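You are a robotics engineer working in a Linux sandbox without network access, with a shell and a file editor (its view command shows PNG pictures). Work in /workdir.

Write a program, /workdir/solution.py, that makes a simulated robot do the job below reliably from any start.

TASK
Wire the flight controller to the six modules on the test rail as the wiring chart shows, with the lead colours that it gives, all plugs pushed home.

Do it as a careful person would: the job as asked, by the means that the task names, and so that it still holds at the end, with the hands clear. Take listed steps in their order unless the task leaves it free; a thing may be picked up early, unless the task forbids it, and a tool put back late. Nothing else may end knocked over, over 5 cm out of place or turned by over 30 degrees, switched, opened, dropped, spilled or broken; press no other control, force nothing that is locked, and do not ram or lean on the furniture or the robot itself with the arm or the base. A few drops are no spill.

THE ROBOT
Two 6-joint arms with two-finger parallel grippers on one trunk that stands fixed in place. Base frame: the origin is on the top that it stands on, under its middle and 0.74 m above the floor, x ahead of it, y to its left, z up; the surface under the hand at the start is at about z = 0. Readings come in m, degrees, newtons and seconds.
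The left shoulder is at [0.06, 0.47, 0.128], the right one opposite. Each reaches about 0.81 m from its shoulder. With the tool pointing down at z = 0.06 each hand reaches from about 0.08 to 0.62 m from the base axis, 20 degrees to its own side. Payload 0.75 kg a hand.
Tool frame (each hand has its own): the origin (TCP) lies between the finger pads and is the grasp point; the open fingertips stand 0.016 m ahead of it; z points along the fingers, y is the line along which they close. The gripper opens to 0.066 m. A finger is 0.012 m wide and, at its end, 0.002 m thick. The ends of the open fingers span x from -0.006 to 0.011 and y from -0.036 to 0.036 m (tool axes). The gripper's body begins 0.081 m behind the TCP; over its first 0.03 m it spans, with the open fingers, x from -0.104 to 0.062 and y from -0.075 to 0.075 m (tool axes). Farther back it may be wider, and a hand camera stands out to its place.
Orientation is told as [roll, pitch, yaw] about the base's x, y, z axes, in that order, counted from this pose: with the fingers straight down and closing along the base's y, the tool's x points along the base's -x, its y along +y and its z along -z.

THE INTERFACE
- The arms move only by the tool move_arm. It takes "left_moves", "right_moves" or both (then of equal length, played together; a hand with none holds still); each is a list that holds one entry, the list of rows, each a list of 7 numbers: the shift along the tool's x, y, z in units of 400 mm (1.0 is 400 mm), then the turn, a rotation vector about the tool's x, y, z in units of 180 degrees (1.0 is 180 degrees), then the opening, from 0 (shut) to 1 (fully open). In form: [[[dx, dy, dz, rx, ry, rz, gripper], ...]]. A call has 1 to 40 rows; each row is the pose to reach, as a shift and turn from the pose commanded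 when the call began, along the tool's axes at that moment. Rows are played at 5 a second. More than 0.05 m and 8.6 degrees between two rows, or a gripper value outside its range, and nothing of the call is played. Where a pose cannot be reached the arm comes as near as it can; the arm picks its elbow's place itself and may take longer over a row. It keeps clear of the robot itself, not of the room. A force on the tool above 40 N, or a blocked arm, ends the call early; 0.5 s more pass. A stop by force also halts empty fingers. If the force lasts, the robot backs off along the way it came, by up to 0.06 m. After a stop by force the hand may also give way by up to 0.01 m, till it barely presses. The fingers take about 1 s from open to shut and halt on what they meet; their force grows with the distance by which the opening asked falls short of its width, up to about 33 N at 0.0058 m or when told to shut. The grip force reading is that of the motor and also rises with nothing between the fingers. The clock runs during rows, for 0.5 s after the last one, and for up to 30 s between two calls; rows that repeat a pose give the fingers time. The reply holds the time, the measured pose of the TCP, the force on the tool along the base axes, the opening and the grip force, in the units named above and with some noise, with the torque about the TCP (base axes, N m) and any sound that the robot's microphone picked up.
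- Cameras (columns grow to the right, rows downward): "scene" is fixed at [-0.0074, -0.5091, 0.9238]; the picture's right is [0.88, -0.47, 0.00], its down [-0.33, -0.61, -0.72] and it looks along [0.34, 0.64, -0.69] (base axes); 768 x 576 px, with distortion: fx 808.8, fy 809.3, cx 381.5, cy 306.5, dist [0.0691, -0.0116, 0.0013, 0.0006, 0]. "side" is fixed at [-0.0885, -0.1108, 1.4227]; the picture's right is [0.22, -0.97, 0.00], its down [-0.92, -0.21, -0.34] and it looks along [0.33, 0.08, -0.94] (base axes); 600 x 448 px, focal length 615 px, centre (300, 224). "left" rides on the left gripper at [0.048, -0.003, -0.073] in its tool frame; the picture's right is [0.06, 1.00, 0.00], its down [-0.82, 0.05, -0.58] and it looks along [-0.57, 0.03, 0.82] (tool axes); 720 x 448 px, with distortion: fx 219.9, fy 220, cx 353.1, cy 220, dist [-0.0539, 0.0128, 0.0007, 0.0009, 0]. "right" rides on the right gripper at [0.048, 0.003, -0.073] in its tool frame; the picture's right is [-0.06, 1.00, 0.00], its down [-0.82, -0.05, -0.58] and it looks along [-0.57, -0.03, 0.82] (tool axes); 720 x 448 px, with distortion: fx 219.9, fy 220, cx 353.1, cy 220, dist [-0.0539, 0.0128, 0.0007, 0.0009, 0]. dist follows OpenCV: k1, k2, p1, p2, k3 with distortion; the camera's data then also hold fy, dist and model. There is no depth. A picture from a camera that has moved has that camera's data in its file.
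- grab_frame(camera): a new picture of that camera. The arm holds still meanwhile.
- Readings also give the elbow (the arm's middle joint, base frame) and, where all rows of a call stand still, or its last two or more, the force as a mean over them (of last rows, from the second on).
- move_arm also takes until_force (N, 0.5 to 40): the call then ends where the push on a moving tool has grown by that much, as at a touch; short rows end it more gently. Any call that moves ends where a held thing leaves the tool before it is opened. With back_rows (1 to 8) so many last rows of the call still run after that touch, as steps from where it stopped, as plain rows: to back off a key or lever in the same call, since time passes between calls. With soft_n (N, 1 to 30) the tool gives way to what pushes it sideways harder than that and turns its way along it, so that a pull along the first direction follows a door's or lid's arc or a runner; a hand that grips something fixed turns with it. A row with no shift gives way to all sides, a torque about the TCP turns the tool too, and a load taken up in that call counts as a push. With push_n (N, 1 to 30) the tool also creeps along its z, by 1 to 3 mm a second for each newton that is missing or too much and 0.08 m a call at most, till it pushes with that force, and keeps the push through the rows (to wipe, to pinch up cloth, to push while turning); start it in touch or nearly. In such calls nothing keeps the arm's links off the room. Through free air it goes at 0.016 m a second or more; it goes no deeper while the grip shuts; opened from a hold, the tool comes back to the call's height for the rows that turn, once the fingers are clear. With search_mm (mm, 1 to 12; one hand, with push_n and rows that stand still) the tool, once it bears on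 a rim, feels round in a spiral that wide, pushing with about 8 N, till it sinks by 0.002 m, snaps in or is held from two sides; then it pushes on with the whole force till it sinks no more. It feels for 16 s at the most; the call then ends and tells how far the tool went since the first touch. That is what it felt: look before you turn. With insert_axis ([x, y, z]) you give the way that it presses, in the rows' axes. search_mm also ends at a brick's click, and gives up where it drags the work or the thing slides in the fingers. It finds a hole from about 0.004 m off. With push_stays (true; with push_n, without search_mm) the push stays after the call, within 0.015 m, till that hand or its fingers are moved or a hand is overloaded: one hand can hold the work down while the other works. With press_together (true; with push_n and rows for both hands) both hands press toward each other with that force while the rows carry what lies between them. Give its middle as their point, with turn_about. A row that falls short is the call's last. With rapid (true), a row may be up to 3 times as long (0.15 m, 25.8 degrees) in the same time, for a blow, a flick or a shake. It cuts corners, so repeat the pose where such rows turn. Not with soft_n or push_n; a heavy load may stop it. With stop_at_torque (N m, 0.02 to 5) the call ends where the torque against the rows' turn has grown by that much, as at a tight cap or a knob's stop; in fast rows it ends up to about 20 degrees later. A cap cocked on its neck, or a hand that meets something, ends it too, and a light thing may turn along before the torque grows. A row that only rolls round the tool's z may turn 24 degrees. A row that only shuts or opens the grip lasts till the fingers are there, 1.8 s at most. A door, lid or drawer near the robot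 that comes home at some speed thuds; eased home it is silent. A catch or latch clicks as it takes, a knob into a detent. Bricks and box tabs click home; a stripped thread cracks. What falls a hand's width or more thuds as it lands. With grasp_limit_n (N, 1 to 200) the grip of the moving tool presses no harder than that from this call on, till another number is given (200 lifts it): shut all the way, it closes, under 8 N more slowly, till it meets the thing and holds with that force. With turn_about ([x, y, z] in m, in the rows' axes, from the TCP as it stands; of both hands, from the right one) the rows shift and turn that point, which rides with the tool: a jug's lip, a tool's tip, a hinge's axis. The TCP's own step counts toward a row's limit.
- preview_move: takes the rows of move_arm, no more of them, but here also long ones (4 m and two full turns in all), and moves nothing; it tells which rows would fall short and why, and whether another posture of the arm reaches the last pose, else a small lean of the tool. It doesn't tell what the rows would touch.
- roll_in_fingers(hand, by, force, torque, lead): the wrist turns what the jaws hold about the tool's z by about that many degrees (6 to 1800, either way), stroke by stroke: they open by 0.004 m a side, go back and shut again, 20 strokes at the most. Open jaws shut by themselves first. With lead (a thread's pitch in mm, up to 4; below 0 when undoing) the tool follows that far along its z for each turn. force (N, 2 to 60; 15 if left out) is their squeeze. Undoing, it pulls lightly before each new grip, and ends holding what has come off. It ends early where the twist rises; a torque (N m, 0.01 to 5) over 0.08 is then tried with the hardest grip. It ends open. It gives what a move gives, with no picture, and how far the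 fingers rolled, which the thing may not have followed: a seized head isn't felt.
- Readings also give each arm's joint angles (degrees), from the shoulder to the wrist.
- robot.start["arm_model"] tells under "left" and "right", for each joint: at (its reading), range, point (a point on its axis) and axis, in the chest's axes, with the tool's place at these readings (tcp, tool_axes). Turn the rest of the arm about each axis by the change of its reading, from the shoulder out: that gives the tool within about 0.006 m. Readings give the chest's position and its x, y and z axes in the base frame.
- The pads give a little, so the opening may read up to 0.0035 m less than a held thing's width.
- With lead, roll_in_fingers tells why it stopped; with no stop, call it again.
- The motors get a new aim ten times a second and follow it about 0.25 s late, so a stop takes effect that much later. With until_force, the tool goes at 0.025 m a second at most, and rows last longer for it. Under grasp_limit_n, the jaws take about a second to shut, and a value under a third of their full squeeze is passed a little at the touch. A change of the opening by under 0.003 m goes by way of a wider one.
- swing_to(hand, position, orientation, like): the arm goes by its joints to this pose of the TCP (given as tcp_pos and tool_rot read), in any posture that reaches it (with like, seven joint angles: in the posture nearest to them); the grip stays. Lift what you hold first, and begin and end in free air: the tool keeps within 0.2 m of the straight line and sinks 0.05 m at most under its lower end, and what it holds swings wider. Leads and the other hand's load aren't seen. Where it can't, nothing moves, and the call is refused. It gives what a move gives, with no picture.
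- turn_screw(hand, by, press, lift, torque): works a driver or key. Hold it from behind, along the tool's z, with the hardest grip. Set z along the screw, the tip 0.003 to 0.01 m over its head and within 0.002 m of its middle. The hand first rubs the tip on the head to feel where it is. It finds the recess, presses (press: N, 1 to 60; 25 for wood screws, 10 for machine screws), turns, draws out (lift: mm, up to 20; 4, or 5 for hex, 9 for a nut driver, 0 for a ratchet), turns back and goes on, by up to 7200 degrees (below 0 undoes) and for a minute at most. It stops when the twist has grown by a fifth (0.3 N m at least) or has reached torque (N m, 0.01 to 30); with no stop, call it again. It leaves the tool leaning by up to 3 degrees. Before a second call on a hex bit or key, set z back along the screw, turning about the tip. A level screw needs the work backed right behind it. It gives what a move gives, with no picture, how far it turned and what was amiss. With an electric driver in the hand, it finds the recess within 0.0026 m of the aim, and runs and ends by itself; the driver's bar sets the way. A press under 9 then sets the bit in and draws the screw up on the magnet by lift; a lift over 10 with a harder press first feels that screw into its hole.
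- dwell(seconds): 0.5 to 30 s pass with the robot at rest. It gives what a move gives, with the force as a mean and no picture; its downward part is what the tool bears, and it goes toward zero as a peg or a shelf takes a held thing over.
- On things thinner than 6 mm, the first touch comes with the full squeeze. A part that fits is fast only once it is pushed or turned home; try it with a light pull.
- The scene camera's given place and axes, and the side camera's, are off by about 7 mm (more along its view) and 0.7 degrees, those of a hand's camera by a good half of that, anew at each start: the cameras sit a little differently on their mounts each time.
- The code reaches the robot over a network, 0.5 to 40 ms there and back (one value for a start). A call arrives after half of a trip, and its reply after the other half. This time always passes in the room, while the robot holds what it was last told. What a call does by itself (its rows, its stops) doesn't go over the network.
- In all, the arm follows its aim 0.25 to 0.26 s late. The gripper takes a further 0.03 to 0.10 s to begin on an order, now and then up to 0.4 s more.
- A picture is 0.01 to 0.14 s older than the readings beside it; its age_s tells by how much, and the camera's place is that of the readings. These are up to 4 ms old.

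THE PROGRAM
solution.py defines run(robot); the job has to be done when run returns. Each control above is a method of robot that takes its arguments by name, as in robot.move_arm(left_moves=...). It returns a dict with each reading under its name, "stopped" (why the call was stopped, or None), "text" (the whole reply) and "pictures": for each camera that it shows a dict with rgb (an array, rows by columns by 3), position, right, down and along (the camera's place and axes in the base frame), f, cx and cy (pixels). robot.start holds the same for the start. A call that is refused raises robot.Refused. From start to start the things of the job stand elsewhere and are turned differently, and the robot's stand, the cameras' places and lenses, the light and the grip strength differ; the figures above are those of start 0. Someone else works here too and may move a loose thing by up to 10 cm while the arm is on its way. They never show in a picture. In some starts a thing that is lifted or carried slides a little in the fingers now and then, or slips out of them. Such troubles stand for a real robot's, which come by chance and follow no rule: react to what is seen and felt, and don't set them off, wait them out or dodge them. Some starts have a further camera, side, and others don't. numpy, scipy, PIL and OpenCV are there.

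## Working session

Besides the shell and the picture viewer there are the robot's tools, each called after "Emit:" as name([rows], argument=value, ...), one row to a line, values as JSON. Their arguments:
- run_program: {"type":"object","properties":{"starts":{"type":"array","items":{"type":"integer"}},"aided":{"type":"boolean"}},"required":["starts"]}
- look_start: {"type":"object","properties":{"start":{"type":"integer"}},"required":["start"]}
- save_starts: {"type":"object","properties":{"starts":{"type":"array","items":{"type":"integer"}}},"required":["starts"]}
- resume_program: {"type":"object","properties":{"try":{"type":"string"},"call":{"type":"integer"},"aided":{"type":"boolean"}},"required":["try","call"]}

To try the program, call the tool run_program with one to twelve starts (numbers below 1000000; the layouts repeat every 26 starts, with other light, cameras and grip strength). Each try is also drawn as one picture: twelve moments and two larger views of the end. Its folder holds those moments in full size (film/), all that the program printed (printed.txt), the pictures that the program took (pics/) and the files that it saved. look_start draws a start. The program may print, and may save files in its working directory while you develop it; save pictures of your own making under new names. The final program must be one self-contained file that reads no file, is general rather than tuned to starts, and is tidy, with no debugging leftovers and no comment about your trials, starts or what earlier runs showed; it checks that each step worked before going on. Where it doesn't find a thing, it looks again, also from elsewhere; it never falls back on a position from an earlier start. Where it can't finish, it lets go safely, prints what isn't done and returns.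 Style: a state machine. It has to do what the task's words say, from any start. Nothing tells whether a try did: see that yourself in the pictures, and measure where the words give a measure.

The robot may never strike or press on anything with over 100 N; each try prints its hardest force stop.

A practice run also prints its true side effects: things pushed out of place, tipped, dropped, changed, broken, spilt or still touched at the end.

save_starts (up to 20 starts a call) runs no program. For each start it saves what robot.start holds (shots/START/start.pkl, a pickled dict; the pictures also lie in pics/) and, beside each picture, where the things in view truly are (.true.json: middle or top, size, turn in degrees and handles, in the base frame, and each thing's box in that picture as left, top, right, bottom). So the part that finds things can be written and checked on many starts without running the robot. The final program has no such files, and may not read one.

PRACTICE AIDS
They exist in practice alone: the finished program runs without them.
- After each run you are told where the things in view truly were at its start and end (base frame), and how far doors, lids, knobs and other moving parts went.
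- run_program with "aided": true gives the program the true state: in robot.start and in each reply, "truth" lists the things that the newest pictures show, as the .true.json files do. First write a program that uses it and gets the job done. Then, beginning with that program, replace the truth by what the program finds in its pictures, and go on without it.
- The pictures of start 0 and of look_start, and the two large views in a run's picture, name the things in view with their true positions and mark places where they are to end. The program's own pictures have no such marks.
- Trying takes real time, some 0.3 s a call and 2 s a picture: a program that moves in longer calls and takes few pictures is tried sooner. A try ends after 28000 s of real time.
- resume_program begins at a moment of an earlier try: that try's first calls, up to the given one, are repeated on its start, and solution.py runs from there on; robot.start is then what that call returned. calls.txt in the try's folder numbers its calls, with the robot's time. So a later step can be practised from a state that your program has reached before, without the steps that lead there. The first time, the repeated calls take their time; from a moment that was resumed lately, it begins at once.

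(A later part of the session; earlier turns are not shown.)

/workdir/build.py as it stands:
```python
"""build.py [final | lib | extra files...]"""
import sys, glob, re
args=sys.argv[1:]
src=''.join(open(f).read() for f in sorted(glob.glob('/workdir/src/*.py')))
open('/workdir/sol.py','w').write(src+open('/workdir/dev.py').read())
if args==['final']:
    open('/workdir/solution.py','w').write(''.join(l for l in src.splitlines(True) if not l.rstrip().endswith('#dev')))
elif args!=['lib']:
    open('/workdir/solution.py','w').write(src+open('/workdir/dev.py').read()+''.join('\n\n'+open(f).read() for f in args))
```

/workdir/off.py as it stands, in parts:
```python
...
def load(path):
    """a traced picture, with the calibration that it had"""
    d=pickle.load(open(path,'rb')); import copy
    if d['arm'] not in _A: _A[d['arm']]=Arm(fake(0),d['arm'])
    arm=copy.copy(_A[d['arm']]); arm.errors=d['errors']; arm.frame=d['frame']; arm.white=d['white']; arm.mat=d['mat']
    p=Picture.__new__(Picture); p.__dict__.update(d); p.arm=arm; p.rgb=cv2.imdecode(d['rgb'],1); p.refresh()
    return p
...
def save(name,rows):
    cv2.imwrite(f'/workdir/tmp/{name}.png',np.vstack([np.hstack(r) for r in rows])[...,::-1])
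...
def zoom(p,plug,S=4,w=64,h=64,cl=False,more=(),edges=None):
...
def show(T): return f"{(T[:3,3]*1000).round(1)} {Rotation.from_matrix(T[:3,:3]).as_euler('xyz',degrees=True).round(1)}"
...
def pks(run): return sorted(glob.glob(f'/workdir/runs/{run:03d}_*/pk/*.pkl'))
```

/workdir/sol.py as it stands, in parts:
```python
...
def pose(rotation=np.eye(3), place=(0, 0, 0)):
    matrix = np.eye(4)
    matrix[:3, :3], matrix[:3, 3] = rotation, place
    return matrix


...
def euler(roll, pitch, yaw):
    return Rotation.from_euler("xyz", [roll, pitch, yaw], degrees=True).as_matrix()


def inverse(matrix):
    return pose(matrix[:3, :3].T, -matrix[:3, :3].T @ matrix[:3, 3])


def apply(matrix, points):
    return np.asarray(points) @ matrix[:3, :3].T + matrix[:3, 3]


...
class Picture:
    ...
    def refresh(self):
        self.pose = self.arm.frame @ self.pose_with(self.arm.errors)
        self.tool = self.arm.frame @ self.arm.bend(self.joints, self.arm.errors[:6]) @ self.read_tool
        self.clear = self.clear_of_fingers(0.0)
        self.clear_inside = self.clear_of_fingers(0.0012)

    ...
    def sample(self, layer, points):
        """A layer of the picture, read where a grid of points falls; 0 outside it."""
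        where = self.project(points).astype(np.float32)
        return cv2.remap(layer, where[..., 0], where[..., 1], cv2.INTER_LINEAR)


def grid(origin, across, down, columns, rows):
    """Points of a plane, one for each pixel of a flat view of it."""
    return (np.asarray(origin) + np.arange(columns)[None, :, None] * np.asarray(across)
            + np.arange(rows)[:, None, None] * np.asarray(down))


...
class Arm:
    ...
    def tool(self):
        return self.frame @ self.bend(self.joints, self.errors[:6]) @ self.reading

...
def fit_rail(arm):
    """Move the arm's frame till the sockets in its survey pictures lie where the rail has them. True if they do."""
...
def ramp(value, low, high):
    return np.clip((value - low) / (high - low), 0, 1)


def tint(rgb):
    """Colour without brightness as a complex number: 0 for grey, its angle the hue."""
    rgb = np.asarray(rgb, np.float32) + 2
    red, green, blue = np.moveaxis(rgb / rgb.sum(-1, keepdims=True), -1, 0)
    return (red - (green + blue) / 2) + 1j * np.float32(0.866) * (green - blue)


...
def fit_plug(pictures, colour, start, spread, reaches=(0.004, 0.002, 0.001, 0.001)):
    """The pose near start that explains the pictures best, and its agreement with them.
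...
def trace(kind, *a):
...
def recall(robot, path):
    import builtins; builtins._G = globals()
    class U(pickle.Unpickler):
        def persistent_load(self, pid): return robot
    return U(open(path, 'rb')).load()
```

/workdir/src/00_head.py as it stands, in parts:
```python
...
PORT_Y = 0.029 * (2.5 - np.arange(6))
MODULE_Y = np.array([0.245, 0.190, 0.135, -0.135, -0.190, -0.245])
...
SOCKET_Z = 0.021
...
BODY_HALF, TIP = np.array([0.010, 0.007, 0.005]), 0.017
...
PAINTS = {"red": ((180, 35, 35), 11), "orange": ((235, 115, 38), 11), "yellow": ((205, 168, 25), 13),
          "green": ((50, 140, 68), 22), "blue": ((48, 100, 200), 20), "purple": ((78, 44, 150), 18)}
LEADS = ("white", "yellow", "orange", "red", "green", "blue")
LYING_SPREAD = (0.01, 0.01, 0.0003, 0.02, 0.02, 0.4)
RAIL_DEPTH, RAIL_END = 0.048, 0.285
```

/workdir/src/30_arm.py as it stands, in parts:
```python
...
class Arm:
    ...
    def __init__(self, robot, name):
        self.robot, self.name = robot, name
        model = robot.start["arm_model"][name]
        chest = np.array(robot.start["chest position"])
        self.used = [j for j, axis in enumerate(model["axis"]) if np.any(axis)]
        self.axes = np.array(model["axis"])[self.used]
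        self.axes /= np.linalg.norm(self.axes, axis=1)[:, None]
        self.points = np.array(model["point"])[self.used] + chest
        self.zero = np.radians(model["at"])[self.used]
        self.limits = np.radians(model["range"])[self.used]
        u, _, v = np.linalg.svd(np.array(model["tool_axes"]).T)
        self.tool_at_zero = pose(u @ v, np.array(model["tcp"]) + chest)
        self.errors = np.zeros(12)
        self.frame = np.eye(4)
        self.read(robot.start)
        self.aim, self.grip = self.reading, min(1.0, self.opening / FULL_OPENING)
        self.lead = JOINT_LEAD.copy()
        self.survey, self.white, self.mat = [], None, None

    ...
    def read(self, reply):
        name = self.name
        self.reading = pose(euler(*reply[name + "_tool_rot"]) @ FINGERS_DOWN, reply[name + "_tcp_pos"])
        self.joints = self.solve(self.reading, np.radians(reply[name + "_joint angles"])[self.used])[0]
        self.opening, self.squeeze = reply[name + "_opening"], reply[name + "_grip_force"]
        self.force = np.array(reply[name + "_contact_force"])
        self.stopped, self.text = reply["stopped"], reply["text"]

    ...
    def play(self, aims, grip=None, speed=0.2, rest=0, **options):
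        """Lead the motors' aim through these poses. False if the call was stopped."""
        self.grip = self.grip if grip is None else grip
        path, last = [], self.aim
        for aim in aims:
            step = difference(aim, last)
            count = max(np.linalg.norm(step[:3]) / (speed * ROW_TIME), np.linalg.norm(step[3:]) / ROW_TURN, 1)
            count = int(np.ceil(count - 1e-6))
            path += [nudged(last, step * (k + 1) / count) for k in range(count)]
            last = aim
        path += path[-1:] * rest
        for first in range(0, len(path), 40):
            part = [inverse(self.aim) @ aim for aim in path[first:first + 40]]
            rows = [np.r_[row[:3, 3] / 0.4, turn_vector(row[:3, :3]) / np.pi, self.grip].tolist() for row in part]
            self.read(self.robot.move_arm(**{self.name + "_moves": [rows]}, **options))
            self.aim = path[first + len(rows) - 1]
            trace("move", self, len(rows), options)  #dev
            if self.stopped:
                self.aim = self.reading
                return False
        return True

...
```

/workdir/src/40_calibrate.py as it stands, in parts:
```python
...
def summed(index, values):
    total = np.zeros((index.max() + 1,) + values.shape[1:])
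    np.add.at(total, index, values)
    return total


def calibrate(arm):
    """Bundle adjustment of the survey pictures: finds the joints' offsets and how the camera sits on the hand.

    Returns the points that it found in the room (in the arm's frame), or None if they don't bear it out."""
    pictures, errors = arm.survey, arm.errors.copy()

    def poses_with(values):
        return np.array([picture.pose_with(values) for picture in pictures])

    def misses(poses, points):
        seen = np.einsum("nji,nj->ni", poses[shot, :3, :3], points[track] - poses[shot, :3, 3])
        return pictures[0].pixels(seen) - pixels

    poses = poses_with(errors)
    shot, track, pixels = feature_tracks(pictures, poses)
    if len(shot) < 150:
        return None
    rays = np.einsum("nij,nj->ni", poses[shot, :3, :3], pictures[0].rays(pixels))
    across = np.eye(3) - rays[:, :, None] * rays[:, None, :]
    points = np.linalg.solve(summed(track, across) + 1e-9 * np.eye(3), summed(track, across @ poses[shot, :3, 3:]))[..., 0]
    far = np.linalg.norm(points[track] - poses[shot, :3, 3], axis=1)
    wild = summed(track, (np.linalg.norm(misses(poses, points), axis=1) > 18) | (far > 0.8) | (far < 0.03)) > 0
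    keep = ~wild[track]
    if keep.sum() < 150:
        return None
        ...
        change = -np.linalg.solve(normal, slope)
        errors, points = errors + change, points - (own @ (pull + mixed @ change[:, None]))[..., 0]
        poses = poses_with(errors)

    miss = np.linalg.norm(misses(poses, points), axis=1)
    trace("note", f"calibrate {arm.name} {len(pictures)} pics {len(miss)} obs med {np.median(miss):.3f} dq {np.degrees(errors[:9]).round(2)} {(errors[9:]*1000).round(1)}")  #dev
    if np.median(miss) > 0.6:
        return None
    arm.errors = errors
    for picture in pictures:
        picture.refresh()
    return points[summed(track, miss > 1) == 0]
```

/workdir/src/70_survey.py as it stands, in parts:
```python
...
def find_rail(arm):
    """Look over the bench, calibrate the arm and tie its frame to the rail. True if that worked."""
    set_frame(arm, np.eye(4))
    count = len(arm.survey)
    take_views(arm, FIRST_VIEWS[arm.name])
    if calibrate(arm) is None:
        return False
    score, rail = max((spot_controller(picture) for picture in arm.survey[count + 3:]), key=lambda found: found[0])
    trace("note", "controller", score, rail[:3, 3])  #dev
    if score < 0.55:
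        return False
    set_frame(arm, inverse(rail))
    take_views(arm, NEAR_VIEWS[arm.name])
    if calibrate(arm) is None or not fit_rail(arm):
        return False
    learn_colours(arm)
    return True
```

View /workdir/tmp/a.png

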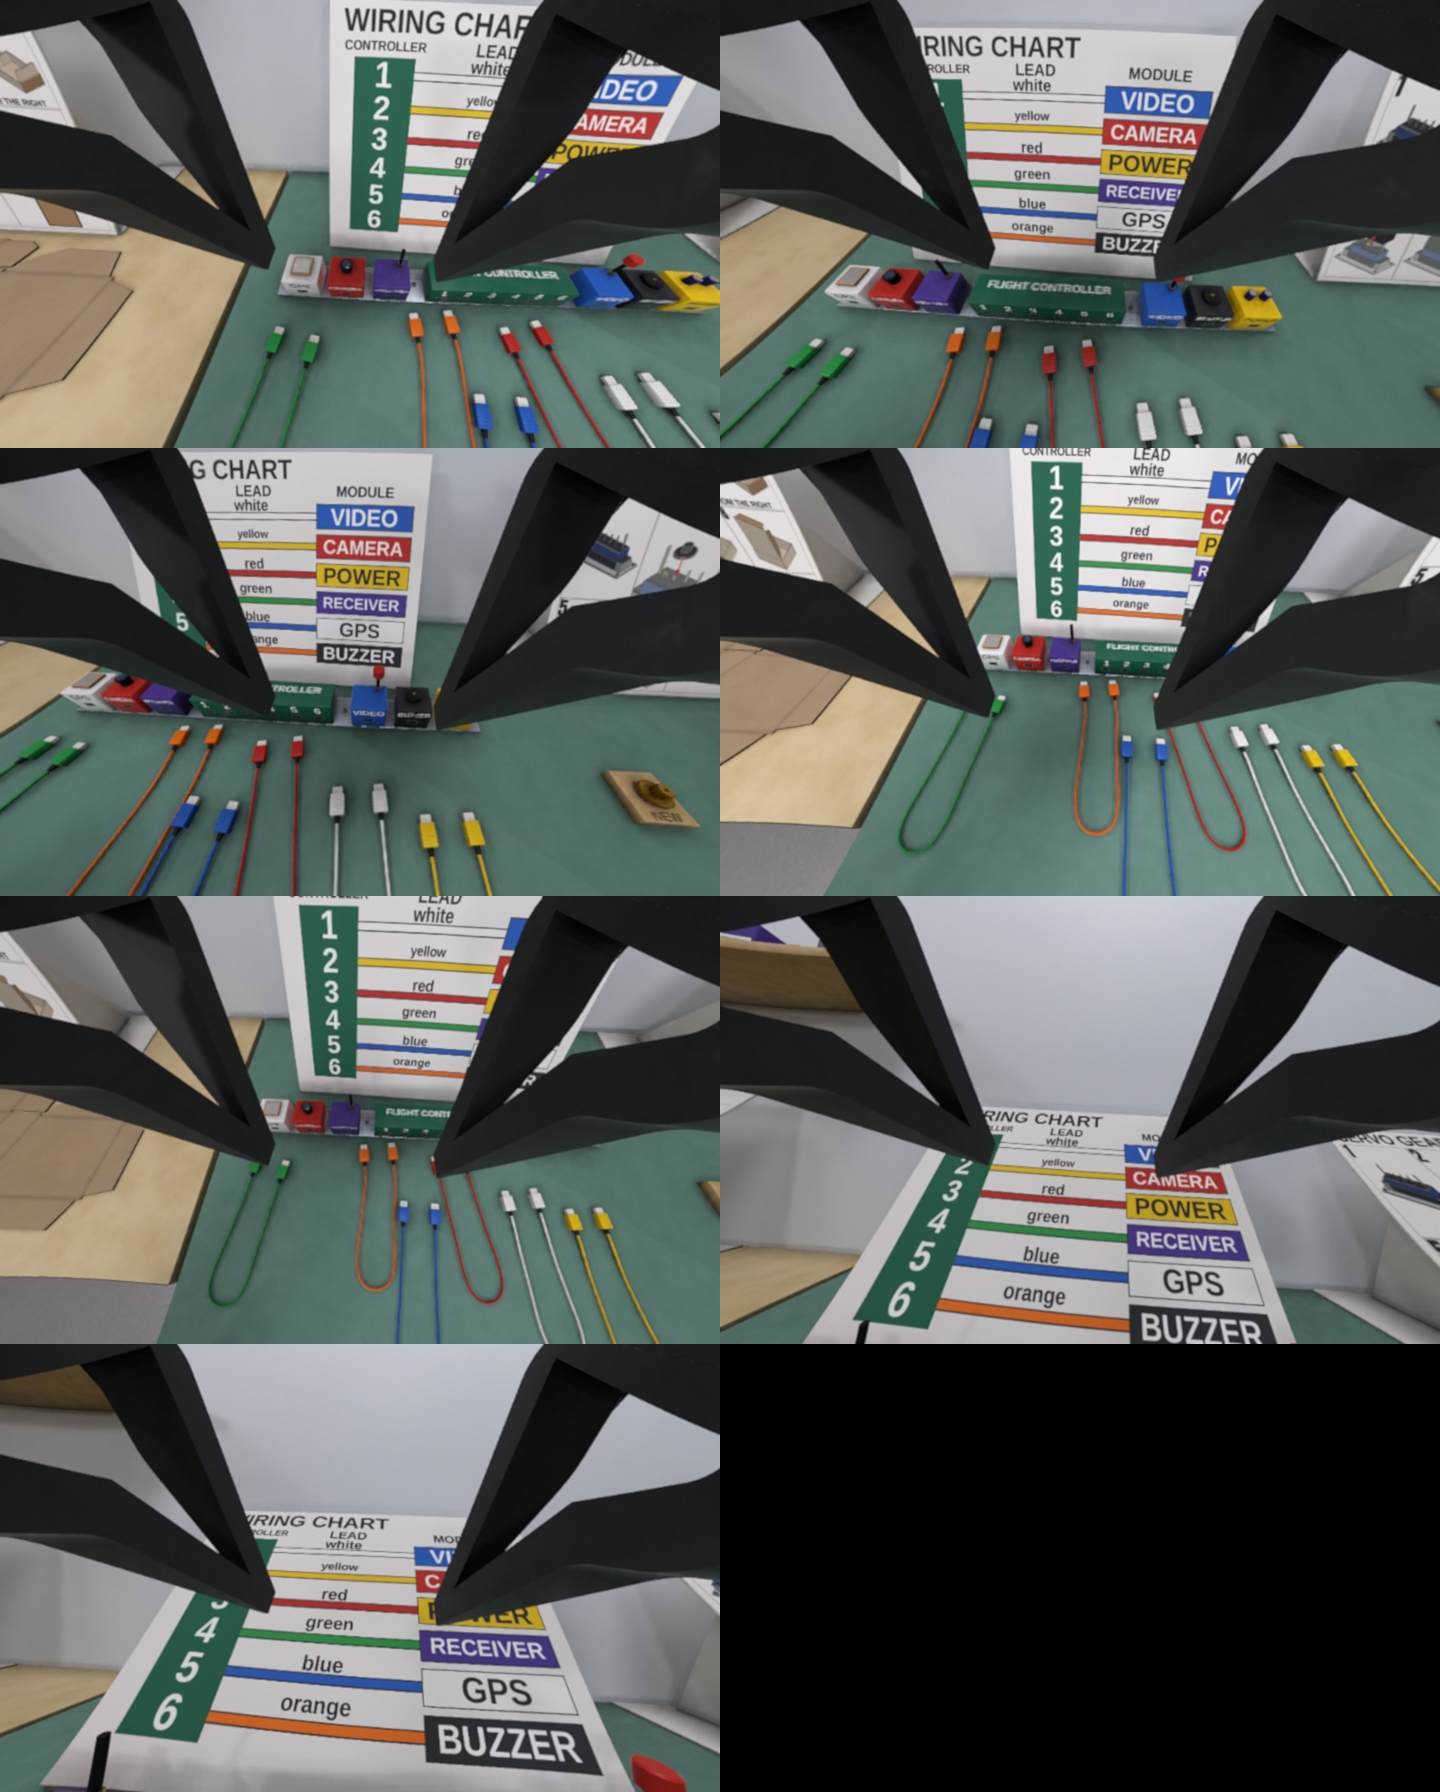

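```bash
cd /workdir && cat > src/65_chart.py <<'EOF'


# --------------------------------------------------------------------------- the chart

def mosaic(pictures, points):
    """The colour at each point of a grid: the median of the pictures that show it, NaN where none does."""
    stack = []
    for picture in pictures:
        clear = picture.sample(cv2.erode(picture.clear, np.ones((7, 7))), points) > 0.99
        stack.append(np.where(clear[..., None], picture.sample(picture.rgb, points) / picture.arm.white, np.inf))
    stack = np.sort(np.array(stack, np.float32), 0)
    count = np.isfinite(stack).sum(0)
    return np.where(count > 0, np.take_along_axis(stack, count[None] // 2, 0, )[0], np.nan)


def chart_plane(points):
    """The leaning board behind the rail: its frame, with x to the right and y down. None if there is none."""
    points = points[(points[:, 0] > RAIL_DEPTH) & (points[:, 0] < 0.35) & (np.abs(points[:, 1]) < RAIL_END) & (points[:, 2] > 0.03)]
    if len(points) < 12:
        return None
    terms = np.c_[np.ones(len(points)), points[:, 1:]]
    picks = np.random.default_rng(0).integers(len(points), size=(300, 3))
    near = max((np.abs(terms @ np.linalg.lstsq(terms[pick], points[pick, 0])[0] - points[:, 0]) < 0.003 for pick in picks), key=sum)
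    if near.sum() < 10:
        return None
    foot, by_y, by_z = np.linalg.lstsq(terms[near], points[near, 0])[0]
    normal, right = np.array([1, -by_y, -by_z]), np.array([-by_y, -1, 0])
    axes = np.array([right, np.cross(normal, right), normal])
    return pose((axes / np.linalg.norm(axes, axis=1)[:, None]).T, (foot, 0, 0))


def usual_colour(patch):
    """The colour that most of a patch has, lettering aside. None if too little of it was seen."""
    colours = patch.reshape(-1, 3)
    colours = colours[np.isfinite(colours[:, 0])]
    if len(colours) < max(10, 0.3 * patch.size / 3):
        return None
    colours = colours[::1 + len(colours) // 400]
    alike = np.linalg.norm(colours[:, None] - colours, axis=2) < 25
    return np.median(colours[alike[alike.sum(1).argmax()]], 0)


def pair_up(these, those):
    """For each of these colours the index of its like among those, or None if one has no like."""
    if any(colour is None for colour in [*these, *those]):
        return None
    looks = []
    for colours in (np.array(these), np.array(those)):
        colour, light = tint(colours), colours.max(1) / colours.max()
        strength = ramp(np.abs(colour), 0.08, 0.2)
        looks.append(np.c_[strength * np.cos(np.angle(colour)), strength * np.sin(np.angle(colour)), (1 - strength) * (light - 0.5)])
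    unlike = np.linalg.norm(looks[0][:, None] - looks[1], axis=2)
    rows, columns = linear_sum_assignment(unlike)
    trace("note", "pair", columns, unlike[rows, columns].round(2))  #dev
    return columns if unlike[rows, columns].max() < 0.5 else None


def read_chart(arm):
    """The wiring as {lead colour: (controller socket, module socket)}, or None if the pictures don't tell it."""
    board = chart_plane(apply(arm.frame, arm.room))
    if board is None:
        return None
    flat = mosaic([picture for picture in arm.survey if picture.pose[2, 3] > 0.2],
                  apply(board, grid((-0.3, -0.4, 0), (0.001, 0, 0), (0, 0.001, 0), 600, 390)))
    colour = tint(np.nan_to_num(flat))
    green = (np.abs(colour) > 0.12) & (np.abs(np.angle(colour / tint(CONTROLLER_PAINT))) < 0.5)
    band = cv2.morphologyEx(green.astype(np.uint8), cv2.MORPH_CLOSE, np.ones((9, 9)))
    boxes = cv2.connectedComponentsWithStats(cv2.morphologyEx(band, cv2.MORPH_OPEN, np.ones((15, 15))))[2][1:]
    boxes = [box for box in boxes if 2.5 * box[2] < box[3] and box[3] > 120 and box[4] > 0.7 * box[2] * box[3]]
    trace("note", "band", boxes)  #dev
    if len(boxes) != 1:
        return None
    left, top, width, height, _ = boxes[0]
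    rows, half = np.round(top + (np.arange(6) + 0.5) * height / 6).astype(int), int(height / 6 * 0.36)
    right = left + width + 8
    painted = np.mean([np.abs(colour[row - half:row + half, right:]) > 0.15 for row in rows], (0, 1)) > 0.3
    start, columns = right + painted.argmax(), right + np.flatnonzero(painted[:painted.argmax() + 3 * half * 3])
    if start < right + 30:
        return None
    stripes = [usual_colour(flat[row - 2:row + 3, right:start - 8]) for row in rows]
    labels = [usual_colour(flat[row - half:row + half, columns]) for row in rows]
    near = [picture for picture in arm.survey if picture.pose[2, 3] < 0.2]
    modules = [usual_colour(mosaic([picture for picture in near if abs(picture.pose[1, 3] - y) < 0.12],
                                   grid((0, y + 0.017, SOCKET_Z + 0.008), (0, -0.001, 0), (0, 0, -0.001), 35, 18))) for y in MODULE_Y]
    leads = pair_up(stripes, [np.array(PAINTS[name][0] if name in PAINTS else (220, 220, 220)) for name in LEADS])
    ends = pair_up(labels, modules)
    if leads is None or ends is None:
        return None
    return {LEADS[lead]: (port, len(PORT_Y) + int(end)) for port, (lead, end) in enumerate(zip(leads, ends))}
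EOF
python3 - <<'EOF'
s=open('/workdir/src/00_head.py').read()
s=s.replace('LEADS = (','CONTROLLER_PAINT = (40, 95, 72)\nLEADS = (')
open('/workdir/src/00_head.py','w').write(s)
s=open('/workdir/src/40_calibrate.py').read()
s=s.replace("""    Returns the points that it found in the room (in the arm's frame), or None if they don't bear it out.""","""    Leaves the points that it found in arm.room (base frame). False if the pictures don't bear it out.""")
s=s.replace("return None","return False").replace("    return points[summed(track, miss > 1) == 0]","    return True").replace("    arm.errors = errors\n","    arm.errors, arm.room = errors, points[summed(track, miss > 1) == 0]\n")
open('/workdir/src/40_calibrate.py','w').write(s)
s=open('/workdir/src/70_survey.py').read()
s=s.replace("if calibrate(arm) is None:","if not calibrate(arm):").replace("if calibrate(arm) is None or not fit_rail(arm):","if not (calibrate(arm) and fit_rail(arm)):")
open('/workdir/src/70_survey.py','w').write(s)
s=open('/workdir/src/30_arm.py').read()
s=s.replace("self.survey, self.white, self.mat = [], None, None","self.survey, self.room, self.white, self.mat = [], None, None, None")
open('/workdir/src/30_arm.py','w').write(s)
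s=open('/workdir/src/65_chart.py').read()
s=s.replace("np.take_along_axis(stack, count[None] // 2, 0, )[0]","np.take_along_axis(stack, np.maximum(count[None] - 1, 0) // 2, 0)[0]")
open('/workdir/src/65_chart.py','w').write(s)
EOF
python3 build.py lib; python3 - <<'EOF'
from off import *
L,R=recall(None,'runs/007_start15/state/survey.pkl')
S=[load(f) for f in pks(7)]; S=[p for p in S if p.arm.name=='left']+[load(f) for f in pks(13)[:3]]
for p in S: p.arm=L; p.refresh()
L.survey=S; calibrate(L)
board=chart_plane(apply(L.frame,L.room)); print(board.round(3))
flat = mosaic([picture for picture in S if picture.pose[2, 3] > 0.2], apply(board, grid((-0.3, -0.4, 0), (0.001, 0, 0), (0, 0.001, 0), 600, 390)))
save('a',[[np.nan_to_num(flat).clip(0,255).astype('u1')]])
print(read_chart(L))
EOF
```

```text
calibrate left 19 pics 3762 obs med 0.189 dq [-0.    0.93  0.17  0.22 -1.13 -1.13  0.43 -0.42 -0.27] [-4.4  1.  10.2]
[[-0.03  -0.505  0.863  0.073]
 [-1.     0.015 -0.026  0.   ]
 [ 0.    -0.863 -0.505  0.   ]
 [ 0.     0.     0.     1.   ]]
band [array([  106,   152,    69,   212, 12825], dtype=int32)]
pair [0 1 3 4 5 2] [0.06 0.01 0.   0.05 0.01 0.03]
pair [3 1 5 2 0 4] [0.05 0.04 0.02 0.01 0.   0.08]
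{'white': (0, 9), 'yellow': (1, 7), 'red': (2, 11), 'green': (3, 8), 'blue': (4, 6), 'orange': (5, 10)}
```

View /workdir/tmp/a.png

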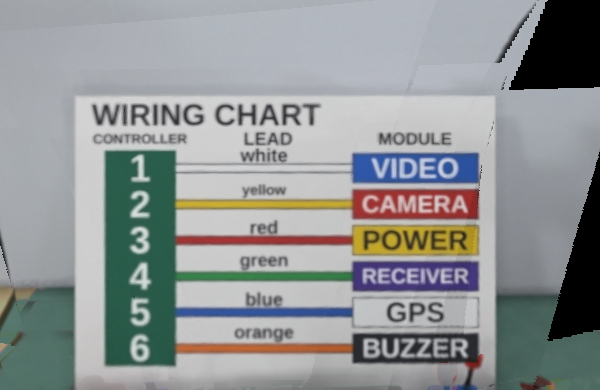

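```bash
cd /workdir && python3 - <<'EOF'
from off import *
L,R,plug,g=recall(None,'runs/008_start15/state/held.pkl')
P=[load(f) for f in pks(8)]; Q=[load(f) for f in pks(10)]; W=[load(f) for f in pks(12)]
for V in (P[:4],P[:3],P[1:3],P[1:4]):
    T,a=fit_plug(V,'blue',plug,(0.01,0.01,0.01,0.3,0.3,0.3)); print(show(T),a)
held=inverse(P[4].tool)@T; print(show(held)); held[1,3]=0.0003
ims=[]
for p in P[4:]+Q[:4]+W[:5]:
    best=max((fit_plug([p],'blue',p.tool@held@pose(euler(0,pi,0)),(0.005,0.0005,0.005,0.02,0.3,0.02)) for pi in (0,-15,-30)),key=lambda x:x[1])
    f,a=best; print(show(inverse(p.tool)@f),round(a,2), show(f@pose(place=(TIP,0,0))))
    ims.append(zoom(p,f,4,56,80,0,edges='blue'))
save('a',[ims[:6],ims[6:]])
EOF
```

```text
[-114.3   43.7    5.3] [-1.6  0.8 -1.9] 0.9569626941687602
[-113.9   43.9    4.6] [-2.9  0.1 -2.1] 0.9624071345975002
[-115.5   43.8    6.5] [-0.2  2.  -1.7] 0.9633170078333935
[-115.3   43.8    6.4] [-0.7  1.8 -1.7] 0.9500204325381977
[ 1.1 -0.4 13.2] [179.6 -21.9 179.1]
[-0.  -0.2 15.3] [ 179.4  -20.8 -180. ] 0.96 [-96.6  43.2   4.5] [-0.5  0.7 -2.5]
[-0.4  0.2 15.7] [ 179.5  -20.8 -179.7] 0.96 [-97.8  45.2  31.3] [-0.1  1.2 -2.4]
[-0.3  0.4 15.4] [ 179.4  -20.9 -179.7] 0.96 [-97.6  45.5  61.1] [-0.1  1.2 -2.3]
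[ 0.   0.2 15.2] [179.5 -21.  179.9] 0.96 [-98.   45.   61.2] [-0.3  1.4 -1.9]
[ 0.8  0.2 14.6] [179.6 -20.8 179.8] 0.97 [-13.5 -44.5  21.1] [1.9 0.8 0.3]
[ 0.5  0.  15.1] [179.5 -20.7 179.9] 0.98 [ -1.4 -43.6  20.8] [1.8 0.6 0.3]
[ 0.6 -0.1 14.4] [179.4 -21.4 180. ] 0.98 [ -1.4 -44.6  21.3] [1.6 1.2 0.1]
[ 0.2  0.1 15.2] [179.5 -21.4 179.7] 0.67 [  4.4 -42.7  21.2] [1.7 1.4 0. ]
[ 0.3  0.2 12.2] [179.7 -15.6 179.3] 0.74 [  6.6 -43.8  24.8] [ 2.6 -2.4 -0.2]
[5.  0.5 9.6] [179.6  -4.9 178.6] 0.56 [ -1.3 -46.5  36.2] [  2.1 -12.9  -1. ]
[ 5.5  0.1 10.4] [179.3 -16.1 179.7] 0.49 [  6.4 -44.2  33.5] [ 1.4 -1.1 -1.6]
[6.5 0.1 8.2] [179.5 -29.3 179.1] 0.31 [  4.2 -53.9  18.3] [ 1.1 10.9 -2.6]
```

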